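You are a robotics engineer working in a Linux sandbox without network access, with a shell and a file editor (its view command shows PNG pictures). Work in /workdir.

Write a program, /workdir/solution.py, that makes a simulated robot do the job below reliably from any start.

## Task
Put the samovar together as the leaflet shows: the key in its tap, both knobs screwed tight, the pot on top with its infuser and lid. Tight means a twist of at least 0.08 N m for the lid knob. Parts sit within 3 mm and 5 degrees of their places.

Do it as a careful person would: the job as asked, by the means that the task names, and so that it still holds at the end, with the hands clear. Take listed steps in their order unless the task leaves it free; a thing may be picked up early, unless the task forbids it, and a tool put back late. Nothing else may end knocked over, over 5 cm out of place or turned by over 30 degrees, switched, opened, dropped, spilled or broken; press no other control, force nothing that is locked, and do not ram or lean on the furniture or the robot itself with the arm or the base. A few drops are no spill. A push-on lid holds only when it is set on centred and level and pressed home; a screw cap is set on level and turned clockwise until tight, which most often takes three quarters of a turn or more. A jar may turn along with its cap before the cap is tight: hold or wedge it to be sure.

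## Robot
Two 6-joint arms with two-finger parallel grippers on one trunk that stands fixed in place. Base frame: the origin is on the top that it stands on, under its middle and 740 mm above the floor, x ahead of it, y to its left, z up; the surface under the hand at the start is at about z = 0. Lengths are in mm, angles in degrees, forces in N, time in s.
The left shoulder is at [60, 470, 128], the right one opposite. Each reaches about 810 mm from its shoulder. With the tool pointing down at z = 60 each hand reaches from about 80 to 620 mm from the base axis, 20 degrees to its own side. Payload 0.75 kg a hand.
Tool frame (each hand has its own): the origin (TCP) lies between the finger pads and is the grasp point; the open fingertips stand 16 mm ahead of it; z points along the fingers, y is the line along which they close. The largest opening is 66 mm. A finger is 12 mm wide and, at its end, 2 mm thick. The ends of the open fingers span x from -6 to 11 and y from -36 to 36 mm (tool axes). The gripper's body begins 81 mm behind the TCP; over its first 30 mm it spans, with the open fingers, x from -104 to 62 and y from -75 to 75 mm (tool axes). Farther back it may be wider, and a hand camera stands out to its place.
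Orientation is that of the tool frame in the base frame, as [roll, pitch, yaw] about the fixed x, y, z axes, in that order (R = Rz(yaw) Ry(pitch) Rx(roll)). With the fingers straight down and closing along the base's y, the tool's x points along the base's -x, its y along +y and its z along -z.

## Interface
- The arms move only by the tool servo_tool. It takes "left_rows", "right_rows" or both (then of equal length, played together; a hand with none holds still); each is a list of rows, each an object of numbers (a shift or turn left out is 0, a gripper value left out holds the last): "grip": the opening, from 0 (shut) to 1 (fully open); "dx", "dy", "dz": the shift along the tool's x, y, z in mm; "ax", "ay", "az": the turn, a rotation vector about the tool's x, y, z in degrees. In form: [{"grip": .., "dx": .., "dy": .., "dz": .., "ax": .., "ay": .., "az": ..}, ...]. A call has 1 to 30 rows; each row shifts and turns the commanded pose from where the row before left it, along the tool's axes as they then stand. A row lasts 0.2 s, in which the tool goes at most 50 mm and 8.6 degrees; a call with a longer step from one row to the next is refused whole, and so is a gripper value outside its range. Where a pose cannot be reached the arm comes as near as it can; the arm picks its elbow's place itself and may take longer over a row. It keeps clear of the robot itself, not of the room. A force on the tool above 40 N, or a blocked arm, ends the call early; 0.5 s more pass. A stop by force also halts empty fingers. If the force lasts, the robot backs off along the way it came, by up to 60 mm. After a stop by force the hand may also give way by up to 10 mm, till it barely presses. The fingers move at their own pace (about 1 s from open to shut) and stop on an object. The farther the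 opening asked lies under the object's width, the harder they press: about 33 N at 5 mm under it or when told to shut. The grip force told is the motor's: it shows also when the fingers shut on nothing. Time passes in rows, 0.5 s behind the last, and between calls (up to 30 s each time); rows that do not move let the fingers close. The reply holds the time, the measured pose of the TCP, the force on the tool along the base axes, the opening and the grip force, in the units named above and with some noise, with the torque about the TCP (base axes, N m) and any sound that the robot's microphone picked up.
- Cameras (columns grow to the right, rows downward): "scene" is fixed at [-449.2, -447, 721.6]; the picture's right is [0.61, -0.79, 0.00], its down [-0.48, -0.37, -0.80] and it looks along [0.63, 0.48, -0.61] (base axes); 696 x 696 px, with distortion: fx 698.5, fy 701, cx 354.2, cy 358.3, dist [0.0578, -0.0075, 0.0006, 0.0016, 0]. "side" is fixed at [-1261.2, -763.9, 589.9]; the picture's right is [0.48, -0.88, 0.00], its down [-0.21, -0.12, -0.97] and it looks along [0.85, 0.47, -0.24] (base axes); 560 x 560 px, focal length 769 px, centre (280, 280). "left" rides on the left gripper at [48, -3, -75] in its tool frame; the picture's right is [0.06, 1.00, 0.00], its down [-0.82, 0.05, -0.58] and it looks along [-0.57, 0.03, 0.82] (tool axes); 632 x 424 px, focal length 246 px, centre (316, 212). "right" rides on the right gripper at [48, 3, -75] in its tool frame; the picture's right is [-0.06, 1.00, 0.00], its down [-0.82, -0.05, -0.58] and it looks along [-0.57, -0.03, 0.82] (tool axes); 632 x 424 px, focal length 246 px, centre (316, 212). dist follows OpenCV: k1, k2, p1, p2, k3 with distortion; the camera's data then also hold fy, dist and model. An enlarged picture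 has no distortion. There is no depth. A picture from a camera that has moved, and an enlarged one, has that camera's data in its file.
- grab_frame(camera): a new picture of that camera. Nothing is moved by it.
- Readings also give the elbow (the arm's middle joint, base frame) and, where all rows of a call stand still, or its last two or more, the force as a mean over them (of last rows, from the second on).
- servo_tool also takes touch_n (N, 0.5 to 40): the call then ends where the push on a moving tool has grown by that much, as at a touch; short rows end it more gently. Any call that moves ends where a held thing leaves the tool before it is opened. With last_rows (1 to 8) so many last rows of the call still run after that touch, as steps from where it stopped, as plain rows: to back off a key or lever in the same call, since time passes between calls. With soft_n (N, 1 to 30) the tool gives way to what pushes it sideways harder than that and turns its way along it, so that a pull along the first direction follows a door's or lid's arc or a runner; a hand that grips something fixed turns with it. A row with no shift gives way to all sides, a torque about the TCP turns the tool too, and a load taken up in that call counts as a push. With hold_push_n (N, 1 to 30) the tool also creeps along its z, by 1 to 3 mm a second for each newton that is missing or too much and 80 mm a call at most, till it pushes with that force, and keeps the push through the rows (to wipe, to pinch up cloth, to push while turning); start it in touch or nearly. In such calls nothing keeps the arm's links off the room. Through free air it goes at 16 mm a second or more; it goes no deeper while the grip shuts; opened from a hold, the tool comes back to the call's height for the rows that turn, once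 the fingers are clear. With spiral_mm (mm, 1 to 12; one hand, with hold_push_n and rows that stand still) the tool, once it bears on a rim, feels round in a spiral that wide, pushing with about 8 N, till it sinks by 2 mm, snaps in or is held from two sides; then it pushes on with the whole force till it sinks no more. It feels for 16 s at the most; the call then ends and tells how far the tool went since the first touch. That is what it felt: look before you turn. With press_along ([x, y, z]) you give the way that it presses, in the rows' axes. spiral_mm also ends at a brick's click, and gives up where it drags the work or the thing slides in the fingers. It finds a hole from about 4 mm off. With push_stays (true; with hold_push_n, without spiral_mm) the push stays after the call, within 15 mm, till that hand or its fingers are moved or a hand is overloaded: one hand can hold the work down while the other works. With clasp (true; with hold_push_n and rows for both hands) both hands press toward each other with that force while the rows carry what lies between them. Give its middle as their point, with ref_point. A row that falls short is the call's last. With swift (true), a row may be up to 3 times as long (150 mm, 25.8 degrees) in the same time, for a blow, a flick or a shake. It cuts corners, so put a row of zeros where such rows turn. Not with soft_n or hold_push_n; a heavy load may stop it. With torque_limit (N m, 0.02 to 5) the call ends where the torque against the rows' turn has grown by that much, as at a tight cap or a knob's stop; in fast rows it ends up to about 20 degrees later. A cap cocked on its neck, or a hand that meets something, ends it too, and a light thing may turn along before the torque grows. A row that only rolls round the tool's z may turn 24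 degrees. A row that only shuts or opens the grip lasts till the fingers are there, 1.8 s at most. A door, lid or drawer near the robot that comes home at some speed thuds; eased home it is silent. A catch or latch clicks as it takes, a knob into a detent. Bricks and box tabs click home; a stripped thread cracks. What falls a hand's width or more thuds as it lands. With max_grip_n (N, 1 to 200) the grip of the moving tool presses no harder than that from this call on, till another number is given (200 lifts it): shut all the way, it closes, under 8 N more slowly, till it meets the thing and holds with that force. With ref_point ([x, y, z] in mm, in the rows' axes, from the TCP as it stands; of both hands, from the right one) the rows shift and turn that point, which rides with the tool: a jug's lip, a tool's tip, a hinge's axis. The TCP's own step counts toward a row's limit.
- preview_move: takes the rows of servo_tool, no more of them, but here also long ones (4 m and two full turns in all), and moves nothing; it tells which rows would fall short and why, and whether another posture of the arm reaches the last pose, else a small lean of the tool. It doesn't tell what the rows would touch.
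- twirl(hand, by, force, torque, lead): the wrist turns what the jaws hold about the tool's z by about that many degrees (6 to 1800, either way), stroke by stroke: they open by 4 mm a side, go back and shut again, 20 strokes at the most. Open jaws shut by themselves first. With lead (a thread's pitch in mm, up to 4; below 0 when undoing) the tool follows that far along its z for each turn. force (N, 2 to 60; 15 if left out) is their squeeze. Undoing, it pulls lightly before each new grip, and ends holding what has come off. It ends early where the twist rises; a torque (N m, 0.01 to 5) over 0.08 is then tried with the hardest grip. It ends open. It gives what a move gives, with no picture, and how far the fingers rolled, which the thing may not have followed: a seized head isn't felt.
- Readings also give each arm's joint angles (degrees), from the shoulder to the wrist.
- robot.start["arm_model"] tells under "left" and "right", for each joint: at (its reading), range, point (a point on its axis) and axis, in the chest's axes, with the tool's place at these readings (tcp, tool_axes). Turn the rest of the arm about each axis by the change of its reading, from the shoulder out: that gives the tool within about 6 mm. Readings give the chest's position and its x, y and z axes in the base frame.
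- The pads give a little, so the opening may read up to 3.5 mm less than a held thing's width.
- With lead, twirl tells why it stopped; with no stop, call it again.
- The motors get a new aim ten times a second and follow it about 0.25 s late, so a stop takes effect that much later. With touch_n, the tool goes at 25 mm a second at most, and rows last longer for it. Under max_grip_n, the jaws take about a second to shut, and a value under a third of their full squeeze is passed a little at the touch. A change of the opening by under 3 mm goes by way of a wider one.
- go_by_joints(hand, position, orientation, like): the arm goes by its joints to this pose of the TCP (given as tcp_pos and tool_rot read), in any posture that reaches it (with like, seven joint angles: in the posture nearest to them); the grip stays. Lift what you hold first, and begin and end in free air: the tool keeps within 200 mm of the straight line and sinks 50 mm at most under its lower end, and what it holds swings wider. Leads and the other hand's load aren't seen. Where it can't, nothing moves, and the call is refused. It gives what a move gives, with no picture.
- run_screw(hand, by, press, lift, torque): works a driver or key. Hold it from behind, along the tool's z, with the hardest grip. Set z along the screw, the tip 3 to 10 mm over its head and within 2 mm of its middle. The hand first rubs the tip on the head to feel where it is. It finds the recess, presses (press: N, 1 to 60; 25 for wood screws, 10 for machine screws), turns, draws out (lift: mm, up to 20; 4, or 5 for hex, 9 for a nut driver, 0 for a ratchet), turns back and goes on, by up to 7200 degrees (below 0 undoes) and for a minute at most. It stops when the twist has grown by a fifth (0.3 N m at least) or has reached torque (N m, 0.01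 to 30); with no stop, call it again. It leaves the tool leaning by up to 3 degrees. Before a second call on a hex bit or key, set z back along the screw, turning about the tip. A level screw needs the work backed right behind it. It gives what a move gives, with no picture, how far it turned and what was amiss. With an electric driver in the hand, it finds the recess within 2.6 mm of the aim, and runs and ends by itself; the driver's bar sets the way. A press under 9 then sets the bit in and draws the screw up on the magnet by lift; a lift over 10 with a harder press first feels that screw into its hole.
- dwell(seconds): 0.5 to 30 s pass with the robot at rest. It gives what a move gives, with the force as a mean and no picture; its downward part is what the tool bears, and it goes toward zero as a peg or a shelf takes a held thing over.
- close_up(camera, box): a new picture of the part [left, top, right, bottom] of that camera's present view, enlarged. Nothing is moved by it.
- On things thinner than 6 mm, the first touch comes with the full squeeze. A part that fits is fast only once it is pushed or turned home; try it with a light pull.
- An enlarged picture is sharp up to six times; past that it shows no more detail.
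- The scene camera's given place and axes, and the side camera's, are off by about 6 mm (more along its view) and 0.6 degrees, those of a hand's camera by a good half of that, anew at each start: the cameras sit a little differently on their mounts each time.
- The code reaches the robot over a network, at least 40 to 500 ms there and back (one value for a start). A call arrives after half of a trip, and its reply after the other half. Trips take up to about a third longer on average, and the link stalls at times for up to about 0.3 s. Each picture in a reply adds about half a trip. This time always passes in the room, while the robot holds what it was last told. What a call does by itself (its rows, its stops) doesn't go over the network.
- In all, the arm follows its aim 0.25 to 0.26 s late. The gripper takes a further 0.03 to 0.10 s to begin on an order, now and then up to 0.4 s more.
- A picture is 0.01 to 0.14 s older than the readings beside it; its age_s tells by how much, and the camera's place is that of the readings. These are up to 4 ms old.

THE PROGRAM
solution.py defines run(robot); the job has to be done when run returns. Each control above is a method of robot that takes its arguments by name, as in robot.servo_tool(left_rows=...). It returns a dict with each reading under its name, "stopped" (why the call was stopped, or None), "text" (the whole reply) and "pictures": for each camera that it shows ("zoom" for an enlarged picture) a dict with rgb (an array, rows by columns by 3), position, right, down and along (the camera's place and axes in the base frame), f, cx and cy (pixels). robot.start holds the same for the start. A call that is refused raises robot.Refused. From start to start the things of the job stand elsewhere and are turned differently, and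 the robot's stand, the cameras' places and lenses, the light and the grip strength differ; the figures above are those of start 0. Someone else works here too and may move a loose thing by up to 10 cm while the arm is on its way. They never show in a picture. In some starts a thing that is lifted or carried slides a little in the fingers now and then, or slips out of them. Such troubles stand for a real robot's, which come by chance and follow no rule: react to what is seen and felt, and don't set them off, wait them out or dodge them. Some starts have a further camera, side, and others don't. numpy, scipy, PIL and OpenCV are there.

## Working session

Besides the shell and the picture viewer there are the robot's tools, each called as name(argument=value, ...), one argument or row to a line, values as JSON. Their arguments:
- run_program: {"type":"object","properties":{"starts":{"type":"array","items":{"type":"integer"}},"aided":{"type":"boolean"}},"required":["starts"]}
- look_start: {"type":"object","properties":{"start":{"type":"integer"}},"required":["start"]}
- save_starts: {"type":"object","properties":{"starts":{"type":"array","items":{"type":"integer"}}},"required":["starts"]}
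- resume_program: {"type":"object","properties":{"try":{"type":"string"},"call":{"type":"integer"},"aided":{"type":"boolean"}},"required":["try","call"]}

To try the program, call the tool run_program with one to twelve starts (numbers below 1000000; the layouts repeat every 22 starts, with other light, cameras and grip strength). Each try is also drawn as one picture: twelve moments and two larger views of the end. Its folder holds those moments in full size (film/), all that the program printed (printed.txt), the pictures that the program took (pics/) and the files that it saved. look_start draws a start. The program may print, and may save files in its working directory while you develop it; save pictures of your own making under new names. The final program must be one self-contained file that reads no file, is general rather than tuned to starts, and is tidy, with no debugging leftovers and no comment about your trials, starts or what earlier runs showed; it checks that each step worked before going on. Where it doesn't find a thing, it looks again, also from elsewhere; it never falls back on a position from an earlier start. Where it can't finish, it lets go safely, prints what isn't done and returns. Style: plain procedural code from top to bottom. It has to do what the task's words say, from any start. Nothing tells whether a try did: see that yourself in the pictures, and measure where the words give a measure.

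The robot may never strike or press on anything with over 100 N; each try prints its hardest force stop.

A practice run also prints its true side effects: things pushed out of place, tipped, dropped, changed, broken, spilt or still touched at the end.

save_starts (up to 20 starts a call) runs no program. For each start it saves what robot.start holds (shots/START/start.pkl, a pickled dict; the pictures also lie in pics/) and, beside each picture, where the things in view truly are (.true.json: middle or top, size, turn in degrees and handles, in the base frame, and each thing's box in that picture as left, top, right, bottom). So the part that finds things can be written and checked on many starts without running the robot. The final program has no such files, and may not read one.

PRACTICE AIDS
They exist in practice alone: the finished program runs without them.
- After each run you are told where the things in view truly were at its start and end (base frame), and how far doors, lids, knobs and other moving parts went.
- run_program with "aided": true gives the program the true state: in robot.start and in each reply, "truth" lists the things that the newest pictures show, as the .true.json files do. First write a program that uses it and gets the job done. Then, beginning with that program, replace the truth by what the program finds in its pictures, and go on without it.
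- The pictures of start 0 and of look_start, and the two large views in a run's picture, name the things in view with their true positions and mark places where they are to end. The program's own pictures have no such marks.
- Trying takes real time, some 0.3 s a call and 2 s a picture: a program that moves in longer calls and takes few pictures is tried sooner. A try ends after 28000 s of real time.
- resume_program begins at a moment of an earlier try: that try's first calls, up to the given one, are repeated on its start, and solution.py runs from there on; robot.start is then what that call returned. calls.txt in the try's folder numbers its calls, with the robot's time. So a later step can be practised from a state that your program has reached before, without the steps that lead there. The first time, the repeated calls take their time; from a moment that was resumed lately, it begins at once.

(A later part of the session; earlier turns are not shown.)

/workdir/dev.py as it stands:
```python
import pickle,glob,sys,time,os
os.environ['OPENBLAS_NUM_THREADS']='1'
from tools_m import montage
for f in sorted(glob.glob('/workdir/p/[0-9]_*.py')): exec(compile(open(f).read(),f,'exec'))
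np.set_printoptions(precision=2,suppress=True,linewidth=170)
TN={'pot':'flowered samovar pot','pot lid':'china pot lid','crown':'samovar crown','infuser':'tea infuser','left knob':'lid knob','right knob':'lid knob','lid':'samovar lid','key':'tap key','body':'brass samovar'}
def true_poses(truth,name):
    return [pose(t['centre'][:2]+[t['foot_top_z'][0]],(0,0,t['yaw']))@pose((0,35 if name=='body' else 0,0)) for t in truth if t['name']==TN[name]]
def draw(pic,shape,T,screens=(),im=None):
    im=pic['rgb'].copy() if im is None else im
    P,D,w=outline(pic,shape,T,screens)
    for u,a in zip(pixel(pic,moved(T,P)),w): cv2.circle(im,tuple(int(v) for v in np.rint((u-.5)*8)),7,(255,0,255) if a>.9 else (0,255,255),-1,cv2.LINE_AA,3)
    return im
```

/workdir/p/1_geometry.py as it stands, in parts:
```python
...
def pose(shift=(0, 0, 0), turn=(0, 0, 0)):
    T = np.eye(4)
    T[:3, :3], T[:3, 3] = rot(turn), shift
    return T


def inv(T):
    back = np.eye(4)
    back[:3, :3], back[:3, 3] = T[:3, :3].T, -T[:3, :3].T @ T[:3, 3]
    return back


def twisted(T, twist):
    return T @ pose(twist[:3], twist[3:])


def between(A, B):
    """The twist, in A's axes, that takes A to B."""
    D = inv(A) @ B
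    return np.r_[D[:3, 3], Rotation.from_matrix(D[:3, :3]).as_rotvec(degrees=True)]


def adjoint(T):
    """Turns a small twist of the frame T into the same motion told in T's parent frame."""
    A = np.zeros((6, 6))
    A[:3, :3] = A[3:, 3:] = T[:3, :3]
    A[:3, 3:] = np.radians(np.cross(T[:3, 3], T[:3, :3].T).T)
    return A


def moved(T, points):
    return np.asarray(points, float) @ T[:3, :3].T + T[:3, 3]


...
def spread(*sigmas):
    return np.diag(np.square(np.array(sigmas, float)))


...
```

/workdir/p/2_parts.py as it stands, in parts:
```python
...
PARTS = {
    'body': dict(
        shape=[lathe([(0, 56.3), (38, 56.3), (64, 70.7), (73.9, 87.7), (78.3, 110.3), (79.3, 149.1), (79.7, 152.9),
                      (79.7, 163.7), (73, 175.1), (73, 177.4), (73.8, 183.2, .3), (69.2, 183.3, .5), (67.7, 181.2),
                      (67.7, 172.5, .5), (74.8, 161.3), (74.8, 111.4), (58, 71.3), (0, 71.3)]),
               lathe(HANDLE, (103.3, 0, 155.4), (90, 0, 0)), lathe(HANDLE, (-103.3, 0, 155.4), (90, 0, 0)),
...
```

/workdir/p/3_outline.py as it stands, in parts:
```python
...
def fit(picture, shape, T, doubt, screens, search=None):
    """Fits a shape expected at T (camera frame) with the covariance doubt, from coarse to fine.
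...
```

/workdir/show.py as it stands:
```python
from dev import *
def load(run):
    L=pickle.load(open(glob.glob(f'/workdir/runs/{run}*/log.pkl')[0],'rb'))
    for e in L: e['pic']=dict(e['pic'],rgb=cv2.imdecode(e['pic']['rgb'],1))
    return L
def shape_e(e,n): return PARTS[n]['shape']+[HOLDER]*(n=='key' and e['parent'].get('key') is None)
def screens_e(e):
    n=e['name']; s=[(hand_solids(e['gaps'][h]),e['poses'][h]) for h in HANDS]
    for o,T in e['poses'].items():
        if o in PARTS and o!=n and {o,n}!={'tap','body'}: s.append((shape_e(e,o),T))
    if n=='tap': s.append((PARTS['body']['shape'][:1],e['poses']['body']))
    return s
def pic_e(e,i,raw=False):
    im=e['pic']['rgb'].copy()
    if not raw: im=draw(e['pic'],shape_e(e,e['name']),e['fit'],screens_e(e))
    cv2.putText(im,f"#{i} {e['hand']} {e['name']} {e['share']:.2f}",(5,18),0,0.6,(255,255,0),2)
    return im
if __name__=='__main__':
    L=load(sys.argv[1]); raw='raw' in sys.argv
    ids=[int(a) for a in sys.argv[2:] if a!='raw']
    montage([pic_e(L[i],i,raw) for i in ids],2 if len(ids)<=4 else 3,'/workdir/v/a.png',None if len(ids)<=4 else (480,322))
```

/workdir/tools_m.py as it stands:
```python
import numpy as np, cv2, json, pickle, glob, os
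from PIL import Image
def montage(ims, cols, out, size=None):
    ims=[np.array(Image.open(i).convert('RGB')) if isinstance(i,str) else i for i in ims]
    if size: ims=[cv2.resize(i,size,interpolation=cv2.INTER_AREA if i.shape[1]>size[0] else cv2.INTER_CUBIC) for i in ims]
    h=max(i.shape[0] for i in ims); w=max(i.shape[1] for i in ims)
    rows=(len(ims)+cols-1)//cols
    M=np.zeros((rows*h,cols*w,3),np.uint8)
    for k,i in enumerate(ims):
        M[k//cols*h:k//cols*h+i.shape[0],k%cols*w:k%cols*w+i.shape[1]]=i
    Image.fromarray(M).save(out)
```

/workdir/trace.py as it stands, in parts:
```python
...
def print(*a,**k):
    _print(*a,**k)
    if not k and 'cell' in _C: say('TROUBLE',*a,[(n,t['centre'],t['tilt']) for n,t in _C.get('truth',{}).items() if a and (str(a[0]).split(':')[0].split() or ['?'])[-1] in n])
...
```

```bash
cd /workdir && awk -F'[][]' '$2>=290 && $2<=329' runs/026_start21/trace.txt | cut -c1-170; echo; awk -F'[][]' '$2>=470 && $2<=513' runs/026_start16/trace.txt | cut -c1-170
```

```text
[290]   see left right knob #89 share 0.89 sig 0.8 d [ 0.1  0.9 -0.2] [ 0.2  0.4 -0. ] 
[290] turn left right knob -100 joints [ -64.1   31.8   55.5  -18.9   71.6 -147.5]
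[291] travel right [ 189.9 -165.   307.1] miss [-0.1  0.3  0.2 -0.1 -0.2  0.3]
[293] travel left [237.6 -36.3 252.7] miss [-0.3 -1.4  4.8 -0.3 -0.5 -0.1]
[294]   see left right knob #90 share 0.81 sig 0.6 d [ 0.3  0.1 -0.1] [ 0.1 -0.7 -0. ] 
[295]   see right lid #91 share 0.57 sig 4.9 d [ 2.1  1.1 -0.3] [0.1 0.2 3. ] 
[295]   unseen right body
[296]   see left lid #92 share 0.57 sig 1.0 d [-0.6  0.1 -1.1] [ 0.2 -0.2 -0.1] 
[296]   unseen left body
[297]   see right right knob #93 share 0.69 sig 0.9 d [1.  1.5 0. ] [-0.6  0.1  0.1] 
[298] settle 1 miss [ 1.   1.1 -6.8  0.2 -0.1 -0.2]
[300]   see left right knob #94 share 0.81 sig 0.8 d [0.1 0.4 0. ] [ 0.9 -0.3 -0. ] 
[301]   see right lid #95 share 0.59 sig 0.8 d [ 0.2  0.2 -0.1] [-0.  -0.2  0.1] 
[301]   unseen right body
[302]   see left lid #96 share 0.59 sig 0.3 d [ 0.1 -0.1  0. ] [ 0. -0. -0.] 
[303]   see left body #97 share 0.49 sig 2.9 d [1.1 2.5 0.5] [ 0.2 -0.2  0.7] 
[303]   see left body #98 share 0.63 sig 3.5 d [  4.3 -12.   -2. ] [-5.2 -1.3  0.8] 
[304]   see right right knob #99 share 0.64 sig 2.7 d [ 2.1 -4.5  1. ] [-1.6 -0.4  1.2] 
[310] settle 6 miss [-0.3 -0.3  0.5 -0.1 -0.   0.1]
[311]    low [ 0.   0.6  9.5  0.2  0.  -0. ] [6.08, -10.7, 3.68]
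[312]    low [ 0.6 -0.1  8.   0.1  0.  -0. ] [5.54, -10.33, 3.06]
[313]    low [ 0.4 -1.   7.3 -0.1  0.1  0. ] [1.66, -1.93, -1.49]
[314]    low [ 0.5 -0.2  6.7  0.1  0.2  0. ] [4.31, -7.37, 3.21]
[315]    low [ 1.5  0.7  4.8  0.2 -0.  -0.1] [3.02, -6.4, 3.18]
[316]    low [ 0.9  0.3  2.6  0.2 -0.   0. ] [2.96, -6.43, 3.23]
[317]    low [0.3 0.5 2.4 0.3 0.1 0.1] [2.53, -5.3, 2.75]
[318]    low [0.1 0.7 2.5 0.4 0.2 0.1] [3.13, -6.05, 5.84]
[319]    low [-0.1  0.4  2.5  0.3  0.2  0.1] [0.77, -2.74, 3.33]
[320]    low [0.1 0.4 2.4 0.4 0.2 0. ] [1.35, -3.55, 5.79]
[321]    low [0.2 0.2 2.4 0.4 0.2 0. ] [0.68, -1.28, 4.78]
[321] lowered 2.4
[322] gap left 31 30.5 0.1
[324]   see left lid #100 share 0.41 sig 3.1 d [ 0.1 -4.2 -2.1] [-0.3  0.6  0. ] 
[324]   see left lid #101 share 0.57 sig 2.9 d [-0.3 -2.8  0.8] [4.8 1.5 0.1] 
[325]   see right lid #102 share 0.59 sig 5.4 d [  1.2 -10.9   2.2] [-1.9 -1.3 -1.4] 
[326]   see left right knob #103 share 0.25 sig 3.0 d [-4.2  0.4 -0.1] [ 5.4 -1.  -1.3] 
[326]   see left right knob #104 share 0.28 sig 1.5 d [ 2.4  4.5 -2.9] [-0.6 -1.1  0.2] 
[327]   see right right knob #105 share 0.26 sig 3.0 d [-5.   0.5  2.7] [-2.2 -2.7 -0.2] 
[327]   see right right knob #106 share 0.34 sig 3.6 d [-7.   3.7  0.5] [ 4.  -7.8  0.5] 
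[328]   see left right knob #107 share 0.25 sig 2.0 d [ 0.1  6.9 -0.9] [-3.6 -4.7 -0. ] 
[328]   see left right knob #108 share 0.27 sig 1.1 d [-0.4  3.4 -4.9] [-0.2  4.8  0. ] 
[329]   see right right knob #109 share 0.31 sig 2.3 d [-2.1  2.3  3.5] [  6.4 -15.5  -0.5] 
[329]   see right right knob #110 share 0.31 sig 2.5 d [-10.6   2.7   9.6] [3.8 0.1 0.1] 
[329] SEAT right knob [0.2 0.  3.  1.1] lean 0.6 lidyaw 1.1 TRUTH samov:202,9,0/-88/0 key:123,5,80/-87/0 lid:238,12,176/-87/0 knob7:237,-30,181/67/48 knob8:235,68,186/-68
[329] TROUBLE right knob: it is not seen to sit right [('lid knob7', [237.0, -30.0, 201.0], 48), ('lid knob8', [235.0, 68.0, 200.0], 0)]

[471]   see right crown #134 share 0.57 sig 0.9 d [-0.5 -0.6  0.8] [-1.  -0.5  0. ] 
[471] turn right crown -60 joints [67.  38.5 39.6 -2.7 89.   7.9]
[472] travel left [196.7 160.1 332.2] miss [ 0.1  0.4 -0.7  0.6 -0.   0.4]
[473] travel right [278.5  20.  286.7] miss [-1.9 -0.9  4.5  0.1  0.3  0.5]
[474]   see right crown #135 share 0.57 sig 4.8 d [ 1.   1.4 -0.5] [ 2.9 -2.1 -0. ] 
[475]   see left lid #136 share 0.56 sig 1.9 d [-0.4  0.5 -2.6] [-0.1 -0.3 -0.3] 
[475]   unseen left body
[476]   see right lid #137 share 0.68 sig 1.7 d [ 2.2 -0.9  1. ] [ 0.3 -0.4  0.6] 
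[476]   unseen right body
[477]   see left crown #138 share 0.52 sig 1.6 d [ 0.6 -0.2 -1.5] [ 0.3 -0.3 -0. ] 
[477]   see left crown #139 share 0.52 sig 0.6 d [ 0.6 -0.3 -1.6] [ 0.2 -0.3 -0. ] 
[481] settle 4 miss [-0.5 -1.1 -2.5  0.5 -0.6  0.3]
[483]   see right crown #140 share 0.56 sig 1.2 d [ 0.1  0.  -0.2] [ 0.5 -0.3  0. ] 
[484]   see left lid #141 share 0.54 sig 1.2 d [-0.4  0.3  0. ] [-0.2 -0.1 -0. ] 
[484]   unseen left body
[485]   see right lid #142 share 0.64 sig 1.4 d [-0.2 -0.2 -0.5] [-0.4  0.2  0.2] 
[485]   unseen right body
[486]   see left crown #143 share 0.48 sig 1.8 d [ 0.3 -1.1 -1.3] [-0.6 -0.  -0. ] 
[486]   see left crown #144 share 0.48 sig 0.6 d [ 0.3 -1.  -1.3] [-0.6 -0.1  0. ] 
[494] settle 8 miss [-0.3  0.2 -2.1  0.5 -0.4  0.1]
[495]    low [-0.2  0.5 29.3 -0.3  0.5 -0.1] [1.5, 3.66, 1.52]
[496]    low [-0.   1.  29.3 -0.2  0.5 -0.3] [-2.95, -6.93, -5.82]
[497]    low [ 0.9  0.9 30.2 -0.5  0.2  0.3] [-2.49, -4.35, -3.1]
[498]    low [-0.2  1.7 27.2 -0.1  0.2 -0.1] [-0.21, -1.45, -1.92]
[499]    low [ 0.4  1.  28.6 -0.2  0.3 -0. ] [-1.1, -3.51, -1.71]
[500]    low [ 0.5  0.2 27.7 -0.2  0.3 -0. ] [-4.38, -11.0, -6.58]
[501]    low [-0.  -0.1 27.4 -0.2  0.4 -0. ] [-2.45, -5.39, -2.17]
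[502]    low [-0.5  0.3 22.7  0.4 -0.1 -0.1] [-5.93, -14.8, -9.19]
[503]    low [-0.3 -0.8 22.7  0.3 -0.   0. ] [1.18, 1.79, 2.36]
[504]    low [-0.2 -1.5 21.1  0.3 -0.2  0. ] [-2.87, -6.16, -3.51]
[505]    low [-0.5  0.1 18.   0.5 -0.6  0.2] [2.76, 6.18, 7.74]
[506]    low [-0.5  0.1 17.6  0.5 -0.6  0.2] [-0.09, -0.18, 1.65]
[507]    low [-0.7 -0.  16.4  0.5 -0.7  0.1] [2.7, 5.72, 4.97]
[508]    low [-0.6 -0.2 13.8  0.6 -0.9  0.1] [3.13, 7.62, 5.9]
[509]    low [-0.5 -0.2 10.4  0.8 -1.1  0.2] [5.03, 10.42, 5.98]
[510]    low [-0.5 -0.8  1.5  1.3 -1.5  0.3] [6.52, 12.83, 6.59]
[511]    low [-0.6 -0.9  1.6  1.2 -1.5  0.3] [4.99, 10.88, 5.83]
[512]    low [-0.5 -1.1  1.   1.1 -1.4  0.4] [6.47, 13.86, 9.9]
[512] lowered 1.0
[513] gap right 17.1 16.4 0.0
[513] TROUBLE crown: a pose was out of reach [('samovar crown', [241.0, 38.0, 217.0], 0)]
```

```bash
cd /workdir && awk -F'[][]' '$2>=264 && $2<=277' runs/026_start13/trace.txt | cut -c1-170; cat sh2.py; python sh2.py 026:13:99 026:13:100 026:13:101 026:13:107 026:21:97 026:21:98
```

```text
[264]   see left left knob #97 share 0.65 sig 0.7 d [-0.7  0.6  1.7] [0.8 0.1 0. ] 
[264]   unseen right left knob
[264] SEAT left knob [-0.4 -0.4  0.5 -1.5] lean 1.2 lidyaw -1.5 TRUTH samov:201,33,0/-87/0 key:121,28,80/93/0 lid:237,36,176/-89/0 knob8:236,92,186/-61/0
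[264] plan left right knob tilt -30 tool 30 joints [-96.4   6.3 133.2  -0.4  70.7  -2.4]
[265] travel left [ 33.8 315.4  81.4] miss [ 5.1  0.3  0.7  0.4 -0.4  1. ]
[266] gap left 31 30.7 0.1
[267]   see left right knob #98 share 0.70 sig 2.6 d [3.3 1.1 1.3] [-0.1 -1.6 -0.2] 
[269] settle 2 miss [ 0.6  0.4  4.9 -0.1 -0.2 -0. ]
[271]   see left right knob #99 share 0.65 sig 2.0 d [ 0.4 -0.5  1. ] [-1.  -1.6  0.1] 
[272] settle 1 miss [ 0.5 -0.4  3.8  0.1  0.3 -0.3]
[274] settle 1 miss [ 0.2 -0.6  0.6  0.  -0.1 -0.1]
[275] gap left 0 20.5 32.7
[276] !! servo_tool None ["left hand out of reach, approached as far as the arm can: row 7 (row 7: the arm would meet the robot's body; short by 6.0 mm and 0.0 degrees)"]
[277]   see left right knob #100 share 0.45 sig 1.9 d [-1.5 -0.8  2.1] [ 0.9  2.9 -0. ] 
[277]   see left right knob #101 share 0.47 sig 3.5 d [3.9 0.4 2.6] [  4.  -10.3  -0.2] 
[277] turn left right knob -100 joints [ -63.9   26.6   66.1  -16.2   65.1 -140.4]
from show import *
# usage: sh2.py run:start:id[r] ...
ims=[]; cache={}
for a in sys.argv[1:]:
    r,s,i=a.split(':'); k=f'{r}_start{s}/'
    if k not in cache:
        cache[k]=pickle.load(open(f'/workdir/runs/{k}log.pkl','rb'))
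    e=dict(cache[k][int(i.rstrip('r'))]); e['pic']=dict(e['pic'],rgb=cv2.imdecode(e['pic']['rgb'],1))
    ims.append(pic_e(e,f'{s}:{i}',i.endswith('r')))
montage(ims,2 if len(ims)<=4 else 3,'/workdir/v/a.png',None if len(ims)<=4 else (480,322))
```

View /workdir/v/a.png

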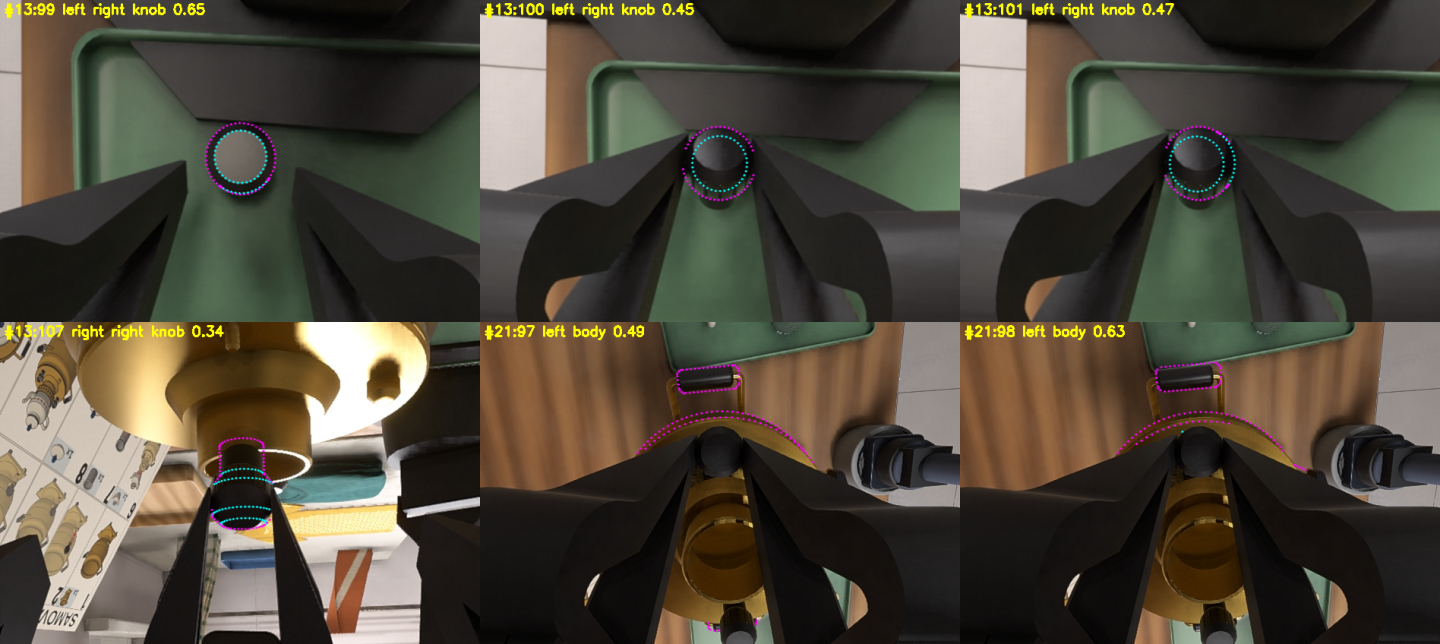

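```bash
cd /workdir && for s in 3 4 6 12 17 18 20 1 10; do echo "== $s"; grep -E "SEAT (pot |crown|infuser)|lowered|TROUBLE" runs/026_start$s/trace.txt | sed -E 's/TRUTH.*samov:([^ ]*).* pot:([^ ]*).*/body \1 pot \2/; s/TRUTH.*//' | tr '\n' '|' | sed -E 's/\[[0-9]+\] lowered/L/g' | cut -c1-700; echo; done
```

```text
== 3
L -0.9|L 0.2|L -0.4|L 0.4|L 0.3|[506] SEAT crown [-0.6  0.6  0.  -0.4] lean 0.2 lidyaw -0.4 |L -0.3|[557] SEAT pot [-0.7  0.7  0.6 -0. ] lean 0.1 lidyaw -0.5 body 199,10,0/-84/0 pot 236,15,220/-84/0|L -1.2|[629] SEAT infuser [-0.5  0.8  0.4 -0.2] lean 0.3 lidyaw -0.5 body 199,10,0/-84/0 pot 236,14,220/-84/0|L 0.1|[675] SEAT pot lid [ 0.3  0.6  0.2 -0.2] lean 0.1 lidyaw -0.6 body 199,10,0/-84/0 pot 236,14,220/-84/0|[677] TROUBLE The samovar is put together. []|

== 4
L -0.3|L 1.4|L 0.2|L 0.4|L 0.6|[496] SEAT crown [-0.   0.7  0.2 -1.7] lean 0.7 lidyaw -1.7 |L 0.5|[549] SEAT pot [-1.6  1.1  0.3  1.2] lean 0.5 lidyaw -1.9 body 208,25,0/-89/0 pot 244,24,220/-88/0|L -0.2|[613] SEAT infuser [-0.5  0.3  0.2  1.1] lean 0.1 lidyaw -1.9 body 208,25,0/-89/0 pot 245,25,220/-89/0|L 0.6|[662] SEAT pot lid [-0.   0.5  0.2  1.1] lean 0.3 lidyaw -1.9 body 208,25,0/-89/0 pot 245,25,220/-88/0|[664] TROUBLE The samovar is put together. []|

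== 6
L -0.5|L -0.1|L -0.4|L 1.5|L 0.0|[592] SEAT crown [-0.8  0.6 -0.  -1.4] lean 0.4 lidyaw -1.4 |L 0.2|[649] SEAT pot [-0.7  0.3  0.5 -0.3] lean 0.5 lidyaw -1.4 body 157,19,0/-88/0 pot 194,18,220/-89/0|L -1.1|[710] SEAT infuser [-0.1  0.3  0.4 -0.2] lean 0.3 lidyaw -1.4 body 157,19,0/-88/0 pot 194,19,220/-89/0|L 0.3|[757] SEAT pot lid [ 0.   1.1  0.1 -0.3] lean 0.0 lidyaw -1.5 body 157,19,0/-88/0 pot 194,19,220/-89/0|[759] TROUBLE The samovar is put together. []|

== 12
L -0.5|L 0.5|L -0.0|L 0.1|L 0.0|[455] SEAT crown [ 0.1 -0.5  0.1  0.6] lean 0.4 lidyaw 0.6 |L 0.4|[514] SEAT pot [ 0.   1.1  1.  -0.4] lean 0.1 lidyaw 0.6 body 203,32,0/-87/0 pot 241,32,220/-88/0|L -0.9|[572] SEAT infuser [-0.2 -0.   0.6 -0.3] lean 0.3 lidyaw 0.5 body 203,32,0/-87/0 pot 240,32,220/-87/0|L -0.8|[622] SEAT pot lid [ 0.8  0.2 -0.3 -0.3] lean 0.1 lidyaw 0.5 body 203,32,0/-87/0 pot 240,32,220/-87/0|[624] TROUBLE The samovar is put together. []|

== 17
L 0.4|L -0.2|L 0.1|L 0.5|L 0.2|[498] SEAT crown [-0.   0.2  0.1  1.8] lean 0.6 lidyaw 1.8 |L 0.6|[547] SEAT pot [ 0.6  0.9  0.7 -0. ] lean 0.4 lidyaw 1.9 body 234,2,0/-91/0 pot 272,-1,220/-92/0|L 0.8|[611] SEAT infuser [ 0.1 -0.5  0.1 -3.3] lean 0.1 lidyaw 1.9 body 234,2,0/-91/0 pot 274,-1,220/-95/0|L 0.6|[670] SEAT pot lid [ 0.5  0.7  0.4 -3.5] lean 0.2 lidyaw 1.9 body 234,2,0/-91/0 pot 274,-1,220/-95/0|[672] TROUBLE The samovar is put together. []|

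== 18
L -0.9|L 0.2|L 0.5|[240] TROUBLE right knob: it is no longer where it was [('lid knob7', [88.0, 288.0, 18.0], 0), ('lid knob8', [229.0, 89.0, 200.0], 0)]|L 1.4|L 0.3|[445] SEAT crown [-0.6 -0.2  0.1 -0.4] lean 1.0 lidyaw -0.4 |L 0.1|[497] SEAT pot [-1.   0.5  1.  -0.3] lean 0.3 lidyaw -0.4 body 199,28,0/-85/0 pot 235,30,220/-86/0|L -0.6|[567] SEAT infuser [ 0.6  0.2  0.1 -0.2] lean 0.3 lidyaw -0.4 body 199,28,0/-85/0 pot 235,31,220/-86/0|L -0.3|[620] SEAT pot lid [-0.5  0.7 -0.4 -0.3] lean 0.3 lidyaw -0.4 body 199,28,0/-85/0 pot 235,31,220/-86/0|[622] TROUBLE The samovar is put together. []|

== 20
L -0.6|L 0.1|L 0.6|L -0.1|[476] TROUBLE crown: stopped in row 13 (right hand): the held thing left the tool; the commanded pose is now the measured one [('samovar crown', [162.0, -146.0, 30.0], 25)]|L -0.5|[540] SEAT crown [ 0.3  0.5  0.1 -1.1] lean 0.2 lidyaw -1.1 |L 0.1|[596] SEAT pot [-0.6  2.2  1.3 -0.3] lean 0.3 lidyaw -1.1 body 229,-5,0/-86/0 pot 268,-4,220/-86/0|L -0.9|[667] SEAT infuser [ 0.5  0.5 -0.2 -0.4] lean 0.1 lidyaw -1.2 body 229,-5,0/-86/0 pot 268,-3,220/-87/0|L -0.4|[711] SEAT pot lid [ 0.4  1.  -0.1 -0.5] lean 0.2 lidyaw -1.2 body 229,-5,0/-86/0 pot 268,-3,220/-87/0|[713] TROUBLE The samovar is put together. []|

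== 1
L 0.0|L -0.2|L -0.0|L 0.7|L 0.2|[453] SEAT crown [0.4 0.7 0.3 0.9] lean 0.5 lidyaw 0.9 |L 0.7|[504] SEAT pot [-0.3  0.4  0.5  0.1] lean 0.4 lidyaw 1.0 body 216,-2,0/-89/0 pot 254,-2,220/-89/0|L 0.3|[562] SEAT infuser [-0.4 -0.4  0.4  0.1] lean 0.2 lidyaw 1.0 body 216,-2,0/-89/0 pot 254,-2,220/-89/0|L 0.6|[606] SEAT pot lid [-0.1  0.1 -0.3  0. ] lean 0.1 lidyaw 1.0 body 216,-2,0/-89/0 pot 254,-2,220/-89/0|[608] TROUBLE The samovar is put together. []|

== 10
L -1.5|L 0.6|L 0.2|L 0.7|L 0.0|[485] SEAT crown [-0.1  0.5 -0.  -0.1] lean 0.7 lidyaw -0.1 |L -0.1|[536] SEAT pot [ 0.   0.2 -0.1 -0.1] lean 0.4 lidyaw 0.0 body 221,-10,0/-87/0 pot 257,-10,220/-88/0|L 3.7|L 3.4|L 3.3|L 3.5|L -0.2|[774] SEAT infuser [ 0.   0.1  0.5 -0. ] lean 0.1 lidyaw 0.0 body 221,-10,0/-87/0 pot 256,-10,220/-89/0|L 0.3|[816] SEAT pot lid [ 0.6  0.9  0.  -0. ] lean 0.2 lidyaw 0.0 body 221,-10,0/-87/0 pot 257,-10,220/-89/0|[818] TROUBLE The samovar is put together. []|
```

```bash
cd /workdir && grep -n -E "plan right pot tilt" runs/026_start17/trace.txt | cut -c1-100; awk '/plan right pot tilt/{f=1} /plan right infuser/{f=0} f' runs/026_start17/trace.txt | cut -c1-150; cat show.py
```

```text
466:[499] plan right pot tilt 30 tool 30 joints [ 28.3  -6.1 129.3  33.9  42.1 -74.7]
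[499] plan right pot tilt 30 tool 30 joints [ 28.3  -6.1 129.3  33.9  42.1 -74.7]
[500] travel right [ 266.5 -294.8  140.8] miss [ 2.   2.6 -0.4  1.1  0.4  0.4]
[501] gap right 66.3 65.5 0.0
[502]   see right pot #156 share 0.67 sig 1.0 d [-0.9 -0.8 -0.9] [-0.4  0.2  0.1] 
[503]   see right infuser #157 share 0.76 sig 1.1 d [-0.5  1.4 -0.1] [ 0.   0.  -0.1] 
[504] settle 1 miss [-0.3  1.   6.1  0.5  0.7  0.3]
[506]   see right pot #158 share 0.66 sig 1.8 d [-0.1  1.4 -0.6] [0.4 0.2 0.2] 
[506] settle 0 miss [ 0.3  0.6  5.3 -0.  -0.1  0.4]
[510] settle 3 miss [ 0.3  0.1 -0.3 -0.3  0.1 -0.2]
[511] gap right 0 54.1 32.3
[513]   see right pot #159 share 0.63 sig 1.0 d [0.5 1.3 0.1] [0.4 0.1 1. ] 
[513] turn right pot 0 joints [ 64.5  24.6  50.9   2.8  76.3 -10.6]
[514] travel left [218.  125.5 350.6] miss [-5.9 -1.7 -2.4  0.3 -0.6  0.3]
[515] travel right [269.3  -1.  352.1] miss [-2.8  0.6  2.2  0.3  0.   0.6]
[516]   see right pot #160 share 0.56 sig 0.8 d [ 0.1 -0.8 -0.1] [-0.4 -0.1  0.2] 
[517]   see left crown #161 share 0.43 sig 0.4 d [ 0.1 -0.2  0.1] [-0.2 -0.1 -0. ] 
[517]   see left crown #162 share 0.43 sig 0.1 d [ 0.2 -0.4  0. ] [-0.2 -0.1  0. ] 
[518]   see left lid #163 share 0.57 sig 0.7 d [-0.2  0.2  0.1] [0.1 0.  0.1] 
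[518]   unseen right crown
[518]   unseen right lid
[519]   see left pot #164 share 0.54 sig 2.3 d [ 0.4  2.  -0.1] [ 0.3 -0.6 -1.1] 
[520] settle 1 miss [-0.2 -0.1 -5.3 -0.3  0.2 -0.1]
[522]   see right pot #165 share 0.54 sig 1.1 d [-0.4 -0.3  0. ] [-0.1  0.4  0.7] 
[523]   see left crown #166 share 0.43 sig 2.6 d [ 0.1  0.4 -0.9] [0.7 0.6 0. ] 
[523]   see left crown #167 share 0.43 sig 0.7 d [-0.1  0.5 -1.1] [0.9 0.8 0.1] 
[523]   unseen left lid
[523]   unseen right crown
[523]   unseen right lid
[524]   see left pot #168 share 0.61 sig 1.9 d [0.  0.9 0.2] [ 0.1 -0.3 -1.1] 
[528] settle 4 miss [-0.4  0.4  1.5 -0.   0.2 -0.2]
[529]    low [ 0.6 -0.5 19.3  0.  -0.2  0.2] [5.38, 11.4, 5.04]
[530]    low [-0.1 -0.  17.3  0.  -0.2  0.1] [5.09, 11.04, 5.11]
[531]    low [-0.2  0.3 15.1  0.  -0.2  0.1] [5.42, 11.5, 4.91]
[532]    low [ 0.8 -0.1 14.6 -0.  -0.4  0.1] [2.02, 3.17, -2.64]
[533]    low [ 0.9  0.  14.8 -0.  -0.4  0.1] [2.95, 6.85, 1.92]
[534]    low [ 0.4  0.2 14.6  0.  -0.3  0.1] [4.15, 7.91, 3.1]
[535]    low [-0.5  0.4 13.8  0.1 -0.1  0.1] [4.1, 7.89, 3.69]
[536]    low [-0.4  0.5 10.  -0.  -0.4 -0. ] [4.06, 9.29, 3.85]
[537]    low [-1.5 -0.8  8.1 -0.3 -0.2  0.1] [4.58, 8.99, 4.07]
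[538]    low [-0.8 -0.3  3.3 -0.6 -0.4 -0. ] [4.63, 10.08, 3.99]
[539]    low [-0.3  1.4  1.3 -0.1 -0.6 -0.1] [5.71, 10.42, 4.2]
[540]    low [-0.2  1.3  0.6  0.1 -0.5 -0.2] [6.43, 10.42, 5.49]
[541]    low [-0.   0.1  0.7  0.1 -0.1  0.3] [5.83, 10.5, 6.66]
[542]    low [-0.2 -0.1  0.6 -0.   0.1  0.3] [4.79, 9.25, 5.64]
[542] lowered 0.6
[543] gap right 66.3 66.1 0.0
[544]   unseen right crown
[545]   see left crown #169 share 0.43 sig 3.8 d [-0.2  1.  -0.7] [1.3 0.8 0. ] 
[545]   see left crown #170 share 0.42 sig 0.8 d [-0.3  1.  -0.8] [1.5 1.  0.1] 
[546]   see right pot #171 share 0.66 sig 0.6 d [1.5 0.5 0.2] [-0.2 -0.4 -0.3] 
[547]   see left pot #172 share 0.57 sig 1.7 d [ 0.2 -1.   0.9] [-0.8 -0.2  0.3] 
[547] SEAT pot [ 0.6  0.9  0.7 -0. ] lean 0.4 lidyaw 1.9 TRUTH samov:234,2,0/-91/0 key:155,3,80/89/0 lid:272,2,176/-90/0 crown:272,2,197/174/0 pot:272
[548] travel left [210. 300. 260.] miss [-0.2  1.5  4.  -0.4  1.6  0.3]
from dev import *
def load(run):
    L=pickle.load(open(glob.glob(f'/workdir/runs/{run}*/log.pkl')[0],'rb'))
    for e in L: e['pic']=dict(e['pic'],rgb=cv2.imdecode(e['pic']['rgb'],1))
    return L
def shape_e(e,n): return PARTS[n]['shape']+[HOLDER]*(n=='key' and e['parent'].get('key') is None)
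def screens_e(e):
    n=e['name']; s=[(hand_solids(e['gaps'][h]),e['poses'][h]) for h in HANDS]
    for o,T in e['poses'].items():
        if o in PARTS and o!=n and {o,n}!={'tap','body'}: s.append((shape_e(e,o),T))
    if n=='tap': s.append((PARTS['body']['shape'][:1],e['poses']['body']))
    return s
def pic_e(e,i,raw=False):
    im=e['pic']['rgb'].copy()
    if not raw: im=draw(e['pic'],shape_e(e,e['name']),e['fit'],screens_e(e))
    cv2.putText(im,f"#{i} {e['hand']} {e['name']} {e['share']:.2f}",(5,18),0,0.6,(255,255,0),2)
    return im
if __name__=='__main__':
    L=load(sys.argv[1]); raw='raw' in sys.argv
    ids=[int(a) for a in sys.argv[2:] if a!='raw']
    montage([pic_e(L[i],i,raw) for i in ids],2 if len(ids)<=4 else 3,'/workdir/v/a.png',None if len(ids)<=4 else (480,322))
```

```bash
cd /workdir && awk '/plan right infuser/{f=1} f' runs/026_start10/trace.txt | grep -E "plan|REST|turn|lowered|confirm .* True|see right infuser" | cut -c1-170 | head -50; awk '/plan right infuser/{f=1} /plan right pot lid/{f=0} f' runs/026_start17/trace.txt | cut -c1-150 | tail -62
```

```text
[537] plan right infuser tilt 25 tool 25 joints [ 85.8  19.8 107.  -18.2  74.  138.6]
[540]   see right infuser #163 share 0.74 sig 1.0 d [ 0.9  0.5 -0.6] [ 0.4 -0.2 -0.1] 
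[544]   see right infuser #165 share 0.74 sig 0.7 d [ 0.3  0.  -0.3] [ 0.3 -0.1 -0.1] 
[556]   see right infuser #166 share 0.62 sig 1.8 d [0.1 1.5 2.1] [-0.3 -0.7  0. ] 
[556] REST right infuser [ 136.6 -185.1    4.1] lean 0 joints [ 85.4  19.6 107.4 -18.   73.  138.5]
[558]   see right infuser #167 share 0.64 sig 0.7 d [-0.2  0.3  0.5] [-0.2 -0.1  0. ] 
[579] lowered 3.7
[584]   see right infuser #168 share 0.69 sig 1.2 d [ 0.4  0.9 -0.9] [0.7 0.1 0. ] search
[584]   see right infuser #169 share 0.63 sig 1.3 d [ 8.3 -1.4 -5.7] [-2.6 -9.9 -1.4] search
[584]   see right infuser #170 share 0.55 sig 0.2 d [-0.3  1.3 -3.8] [1.6 0.4 0.4] search
[584]   see right infuser #171 share 0.57 sig 1.5 d [-5.8  5.7 -5.7] [ 6.5 10.3  1.7] search
[584] confirm right infuser True [ 137.  -185.     4.2] 0 (array([ 136.4, -186.8,    4.2]), np.float64(0.0), 'lean', 0.0, [([134.0, -186.0, 26.0], 0)])
[584] plan right infuser tilt 25 tool 25 joints [ 85.9  19.4 107.3 -18.3  73.6 139. ]
[587]   see right infuser #172 share 0.73 sig 1.3 d [ 1.2  0.6 -0.6] [-0.1 -0.2 -0.1] 
[591]   see right infuser #174 share 0.75 sig 0.6 d [ 0.3  0.2 -0. ] [ 0.1 -0.  -0.1] 
[599]   see right infuser #175 share 0.63 sig 1.5 d [-0.1  0.6  1.4] [-1.3 -0.7  0.1] 
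[599] REST right infuser [ 136.6 -185.1    4.1] lean 0 joints [ 85.4  19.1 108.  -18.4  72.3 139.2]
[601]   see right infuser #176 share 0.66 sig 0.6 d [-0.1  0.1  0.4] [-0.2 -0.2  0. ] 
[624] lowered 3.4
[629]   see right infuser #177 share 0.72 sig 1.1 d [-0.7  0.2 -0.4] [0.7 0.1 0. ] search
[629]   see right infuser #178 share 0.59 sig 1.5 d [-6.6  4.9 -5.2] [ 6.4 10.   1.7] search
[629]   see right infuser #179 share 0.61 sig 1.3 d [ 7.3  0.2 -5.3] [ -2.3 -10.   -1.4] search
[629]   see right infuser #180 share 0.56 sig 0.1 d [ 1.  -0.5 -3.4] [0.1 0.  0. ] search
[629] confirm right infuser True [ 137.  -183.     4.2] 0 (array([ 137.3, -185.5,    4.2]), np.float64(-0.0), 'lean', 0.0, [([135.0, -185.0, 26.0], 0)])
[629] plan right infuser tilt 25 tool 25 joints [ 85.7  19.6 107.  -18.4  73.6 138.9]
[632]   see right infuser #181 share 0.73 sig 1.2 d [ 1.1  0.4 -0.8] [-0.3 -0.  -0. ] 
[636]   see right infuser #183 share 0.74 sig 0.9 d [ 0.6 -0.1 -0.2] [ 0.1 -0.  -0.1] 
[642]   see right infuser #184 share 0.64 sig 2.5 d [-1.2 -0.8  2.2] [-2.6 -1.2  0.2] 
[642] REST right infuser [ 138.1 -183.9    4.1] lean 0 joints [ 85.3   3.5 127.3 -29.2  41.4  77.1]
[644]   see right infuser #185 share 0.69 sig 1.1 d [-0.8 -0.4  0.8] [0.1 0.1 0. ] 
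[666] lowered 3.3
[671]   see right infuser #186 share 0.70 sig 0.9 d [-0.3  0.7 -0.4] [ 0.5  0.2 -0. ] search
[671]   see right infuser #187 share 0.62 sig 1.4 d [ 7.9 -1.7 -5.6] [ -3.  -10.3  -1.4] search
[671]   see right infuser #188 share 0.60 sig 1.7 d [-7.3  6.2 -5.8] [ 7.1 11.6  1.8] search
[671]   see right infuser #189 share 0.55 sig 0.1 d [ 1.5  0.3 -3.6] [0.1 0.1 0. ] search
[671] confirm right infuser True [ 137.  -183.     4.2] 0 (array([ 137.9, -184.8,    4.2]), np.float64(-0.0), 'lean', 0.0, [([135.0, -185.0, 26.0], 0)])
[671] plan right infuser tilt 25 tool 25 joints [ 85.6  19.7 106.9 -18.4  73.5 138.8]
[674]   see right infuser #190 share 0.73 sig 1.0 d [ 0.8  0.2 -0.8] [-0.2 -0.  -0. ] 
[679]   see right infuser #192 share 0.74 sig 0.4 d [ 0.3 -0.2 -0.2] [-0. -0. -0.] 
[686]   see right infuser #193 share 0.62 sig 2.3 d [-0.6 -0.6  2.5] [-2.5 -0.5  0.2] 
[686] REST right infuser [ 138.5 -183.5    4.2] lean 0 joints [ 85.2   3.3 127.8 -29.4  40.6  76.8]
[688]   see right infuser #194 share 0.70 sig 0.8 d [-0.3 -0.1  0.6] [ 0.1 -0.2  0. ] 
[709] lowered 3.5
[714]   see right infuser #195 share 0.71 sig 0.7 d [ 0.2 -0.4 -0.4] [0.4 0.1 0. ] search
[714]   see right infuser #196 share 0.61 sig 1.4 d [ 8.7  0.  -5.7] [ -2.1 -10.8  -1.6] search
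[714]   see right infuser #197 share 0.55 sig 0.1 d [-0.4  1.4 -3.6] [0.2 0.4 0.1] search
[714]   see right infuser #198 share 0.55 sig 1.1 d [ 4.3 -3.6 -5.6] [-6.3 -5.1 -1.6] search
[714] confirm right infuser True [ 139.  -183.     4.2] 0 (array([ 138.1, -183.6,    4.2]), np.float64(0.0), 'lean', 0.0, [([136.0, -184.0, 26.0], 0)])
[714] plan right infuser tilt 25 tool 25 joints [ 85.6  19.8 106.7 -18.5  73.6 138.6]
[717]   see right infuser #199 share 0.73 sig 1.0 d [ 1.1  0.  -0.6] [-0.2 -0.1 -0.1] 
[548] plan right infuser tilt 30 tool 30 joints [ 83.7  19.3 110.4 -24.2  73.5 137.7]
[549] travel right [ 145.1 -191.9  101.6] miss [ 2.3 -4.1  3.7  1.5 -0.9  0.3]
[550] gap right 66.3 66.1 0.1
[551]   see right infuser #173 share 0.74 sig 2.1 d [-0.6  3.3 -0.6] [ 0.8 -0.6 -0.2] 
[552]   see right pot lid #174 share 0.66 sig 1.0 d [ 1.1 -0.6 -0.4] [-0.3 -0.3  0.2] 
[553] settle 1 miss [ 1.2 -0.1  7.8  0.2  0.   0.2]
[555]   see right infuser #175 share 0.74 sig 0.8 d [ 0.  -0.2 -0.4] [ 0.3 -0.1 -0. ] 
[555] settle 0 miss [-0.5 -0.6  4.3 -0.1 -0.1  0.2]
[564] settle 8 miss [-0.1  0.3 -0.6 -0.2  0.   0. ]
[565] gap right 0 52.1 33.0
[567]   see right infuser #176 share 0.59 sig 2.4 d [-1.6 -1.8  2.5] [-2.7  1.6  0. ] 
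[567] turn right infuser -160 joints [65.1 25.  50.8  1.  75.9  0.5]
[568] travel left [214.9 133.7 419.9] miss [-3.2  0.2  4.2  0.2  0.2  0.3]
[570] travel right [272.1   1.1 375.3] miss [-0.1 -3.   5.6  0.1  0.4  0.5]
[571]   see right infuser #177 share 0.67 sig 0.8 d [-0.1 -0.7  0.5] [-0.2 -0.3  0. ] 
[572]   see left pot #178 share 0.55 sig 1.7 d [-1.3  2.1  1.4] [0.  0.3 0.3] 
[572]   unseen left crown
[573]   see right pot #179 share 0.67 sig 2.0 d [-0.4 -1.9  0.3] [-0.7  0.5 -0.2] 
[573]   unseen right crown
[574]   see left infuser #180 share 0.47 sig 2.1 d [ 0.1 -1.8 -0.2] [ 1.   0.5 -0. ] 
[574]   see left infuser #181 share 0.47 sig 0.8 d [ 0.6 -2.8  0.1] [-1.3 -0.9 -0.1] 
[575] settle 1 miss [-1.1 -1.1 -6.8  0.2  0.1 -0.4]
[577]   see right infuser #182 share 0.66 sig 1.1 d [-0.2 -0.9  0.4] [-0.7 -0.2  0. ] 
[578]   see left pot #183 share 0.58 sig 1.6 d [-0.6  1.2  1.5] [-0.3  0.   0.2] 
[578]   unseen left crown
[579]   see right pot #184 share 0.65 sig 0.9 d [-0.  -0.3  0. ] [-0.4 -0.   0.1] 
[579]   unseen right crown
[580]   see left infuser #185 share 0.48 sig 1.6 d [ 0.1 -1.8  0.2] [-0.2  0.4 -0. ] 
[580]   see left infuser #186 share 0.48 sig 0.6 d [ 0.1 -1.8  0.2] [-0.2  0.4 -0. ] 
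[583] settle 3 miss [-0.1 -0.3 -0.5 -0.2 -0.2  0.2]
[584]    low [ 0.2 -0.  33.7  0.3  0.1 -0.1] [5.63, 12.28, 8.54]
[585]    low [-0.2  0.1 30.9  0.3  0.1 -0.1] [5.47, 12.08, 8.71]
[586]    low [-0.3 -0.4 30.5  0.   0.4  0.2] [3.6, 7.31, 4.15]
[587]    low [ 0.3 -0.9 27.5  0.1  0.5  0.2] [5.86, 12.35, 8.11]
[588]    low [ 0.6 -0.9 26.6  0.   0.4  0.2] [5.86, 12.04, 8.74]
[589]    low [ 0.6  1.  25.3  0.5  0.4  0.2] [4.89, 11.2, 7.07]
[590]    low [ 0.8  0.  23.5  0.5  0.4 -0.1] [5.45, 11.54, 7.34]
[591]    low [ 0.8  0.1 20.5  0.6  0.4 -0.2] [5.57, 12.09, 7.69]
[592]    low [ 0.7  0.1 18.2  0.6  0.4 -0.2] [5.67, 12.1, 7.89]
[593]    low [ 0.6  0.2 16.9  0.5  0.6  0.3] [5.38, 12.52, 7.64]
[594]    low [ 0.6  0.  14.4  0.6  0.7  0. ] [5.19, 12.14, 7.17]
[595]    low [ 0.4  0.2 13.   0.5  0.6  0. ] [4.73, 12.55, 7.77]
[596]    low [-0.1  0.  10.8  0.2  0.3  0.1] [4.49, 11.71, 6.65]
[597]    low [ 0.2 -0.4  9.7  0.2  0.3  0.1] [4.44, 11.59, 6.56]
[598]    low [ 0.1 -0.   7.   0.2  0.2  0.2] [4.53, 11.84, 7.04]
[599]    low [-0.7  0.5  7.   0.4  0.3 -0. ] [1.69, 6.12, 1.64]
[600]    low [-0.7  0.1  5.4  0.4  0.3 -0.1] [3.65, 9.94, 6.25]
[601]    low [ 0.1 -0.9  3.2  0.4  0.2 -0.1] [4.3, 10.25, 6.5]
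[602]    low [ 0.1 -1.1  1.1  0.1  0.2 -0. ] [4.76, 10.44, 6.81]
[603]    low [-0.1 -0.9  1.1 -0.   0.3 -0.1] [4.43, 11.06, 7.73]
[604]    low [-0.5 -0.7  0.9 -0.2  0.1 -0.1] [5.47, 10.95, 9.08]
[605]    low [-0.4 -0.7  0.8 -0.3 -0.1 -0.1] [5.2, 9.97, 9.38]
[605] lowered 0.8
[606] gap right 66.3 65.9 0.1
[608]   see right pot #187 share 0.52 sig 1.5 d [ 1.5 -1.3  0.8] [-0.5 -0.2 -0.4] 
[609]   see left pot #188 share 0.46 sig 2.4 d [1.  1.5 1.4] [-0.   0.  -0.3] 
[609]   see left pot #189 share 0.58 sig 1.6 d [1.2 1.  1.2] [-0.2 -0.1 -3.5] 
[610]   see right infuser #190 share 0.72 sig 0.7 d [ 0.   1.4 -0.7] [ 0.9 -0.3 -0.1] 
[611]   see left infuser #191 share 0.56 sig 1.8 d [ 0.7 -3.6 -1.4] [-0.6  0.3  0. ] 
[611] SEAT infuser [ 0.1 -0.5  0.1 -3.3] lean 0.1 lidyaw 1.9 TRUTH samov:234,2,0/-91/0 key:155,3,80/89/0 lid:272,2,176/-90/0 crown:273,1,197/174/0 pot
[612] travel left [210. 300. 260.] miss [ 1.5  0.5 -0.8 -0.4  0.5  0.4]
```

```bash
cd /workdir && cat dev.py | head -30; cat > t29.py <<'EOF'
from show import *
import sys
for run in sys.argv[1:]:
    L=load(run+'/'); last=None; out={}
    for i,e in enumerate(L):
        n=e['name']
        if e['parent'].get(n)!=e['hand'] or e['pid']==last: continue
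        last=e['pid']
        tool=inv(e['T'])@e['poses'][e['hand']]
        p=moved(tool,PARTS[n]['pad']); ax=tool[:3,1]; res=[]
        for a in (0,-15,15,-30,30):
            S=pose(p,a*ax)@pose(-p)
            A=adjoint(pose(p)); D=e['expected']+A@(spread(2.5,2.5,2.5,2,2,2 if PARTS[n]['symmetry'] else .01)+36*np.outer(np.r_[0,0,0,ax],np.r_[0,0,0,ax]))@A.T
            tw,left,sh=fit(e['pic'],PARTS[n]['shape'],e['T']@S,D,screens_e(e))
            d=between(e['T']@pose(p),twisted(e['T']@S,tw)@pose(p))
            res.append((sh,a,d))
        sh,a,d=max(res,key=lambda r:r[0])
        out.setdefault(n,[]).append(f"{e['share']:.2f}")
        if sh>e['share']+.04: print(run,i,n,f"{e['share']:.2f} -> {sh:.2f}",a,d.round(1),flush=True)
    print(run,{k:' '.join(v) for k,v in out.items()},flush=True)
EOF
(python t29.py 026_start13 026_start3 026_start4 026_start6 026_start12 026_start16 > /tmp/a1.txt 2>&1 & python t29.py 026_start17 026_start18 026_start20 026_start21 026_start1 026_start10 > /tmp/a2.txt 2>&1; wait); cat /tmp/a1.txt /tmp/a2.txt | cut -c1-330
```

```text
import pickle,glob,sys,time,os
os.environ['OPENBLAS_NUM_THREADS']='1'
from tools_m import montage
for f in sorted(glob.glob('/workdir/p/[0-9]_*.py')): exec(compile(open(f).read(),f,'exec'))
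np.set_printoptions(precision=2,suppress=True,linewidth=170)
TN={'pot':'flowered samovar pot','pot lid':'china pot lid','crown':'samovar crown','infuser':'tea infuser','left knob':'lid knob','right knob':'lid knob','lid':'samovar lid','key':'tap key','body':'brass samovar'}
def true_poses(truth,name):
    return [pose(t['centre'][:2]+[t['foot_top_z'][0]],(0,0,t['yaw']))@pose((0,35 if name=='body' else 0,0)) for t in truth if t['name']==TN[name]]
def draw(pic,shape,T,screens=(),im=None):
    im=pic['rgb'].copy() if im is None else im
    P,D,w=outline(pic,shape,T,screens)
    for u,a in zip(pixel(pic,moved(T,P)),w): cv2.circle(im,tuple(int(v) for v in np.rint((u-.5)*8)),7,(255,0,255) if a>.9 else (0,255,255),-1,cv2.LINE_AA,3)
    return im
Traceback (most recent call last):
  File "/workdir/t29.py", line 4, in <module>
    L=load(run+'/'); last=None; out={}
  File "/workdir/show.py", line 3, in load
    L=pickle.load(open(glob.glob(f'/workdir/runs/{run}*/log.pkl')[0],'rb'))
                       ~~~~~~~~~~~~~~~~~~~~~~~~~~~~~~~~~~~~~~~~~~^^^
IndexError: list index out of range
Traceback (most recent call last):
  File "/workdir/t29.py", line 4, in <module>
    L=load(run+'/'); last=None; out={}
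  File "/workdir/show.py", line 3, in load
    L=pickle.load(open(glob.glob(f'/workdir/runs/{run}*/log.pkl')[0],'rb'))
                       ~~~~~~~~~~~~~~~~~~~~~~~~~~~~~~~~~~~~~~~~~~^^^
IndexError: list index out of range
```

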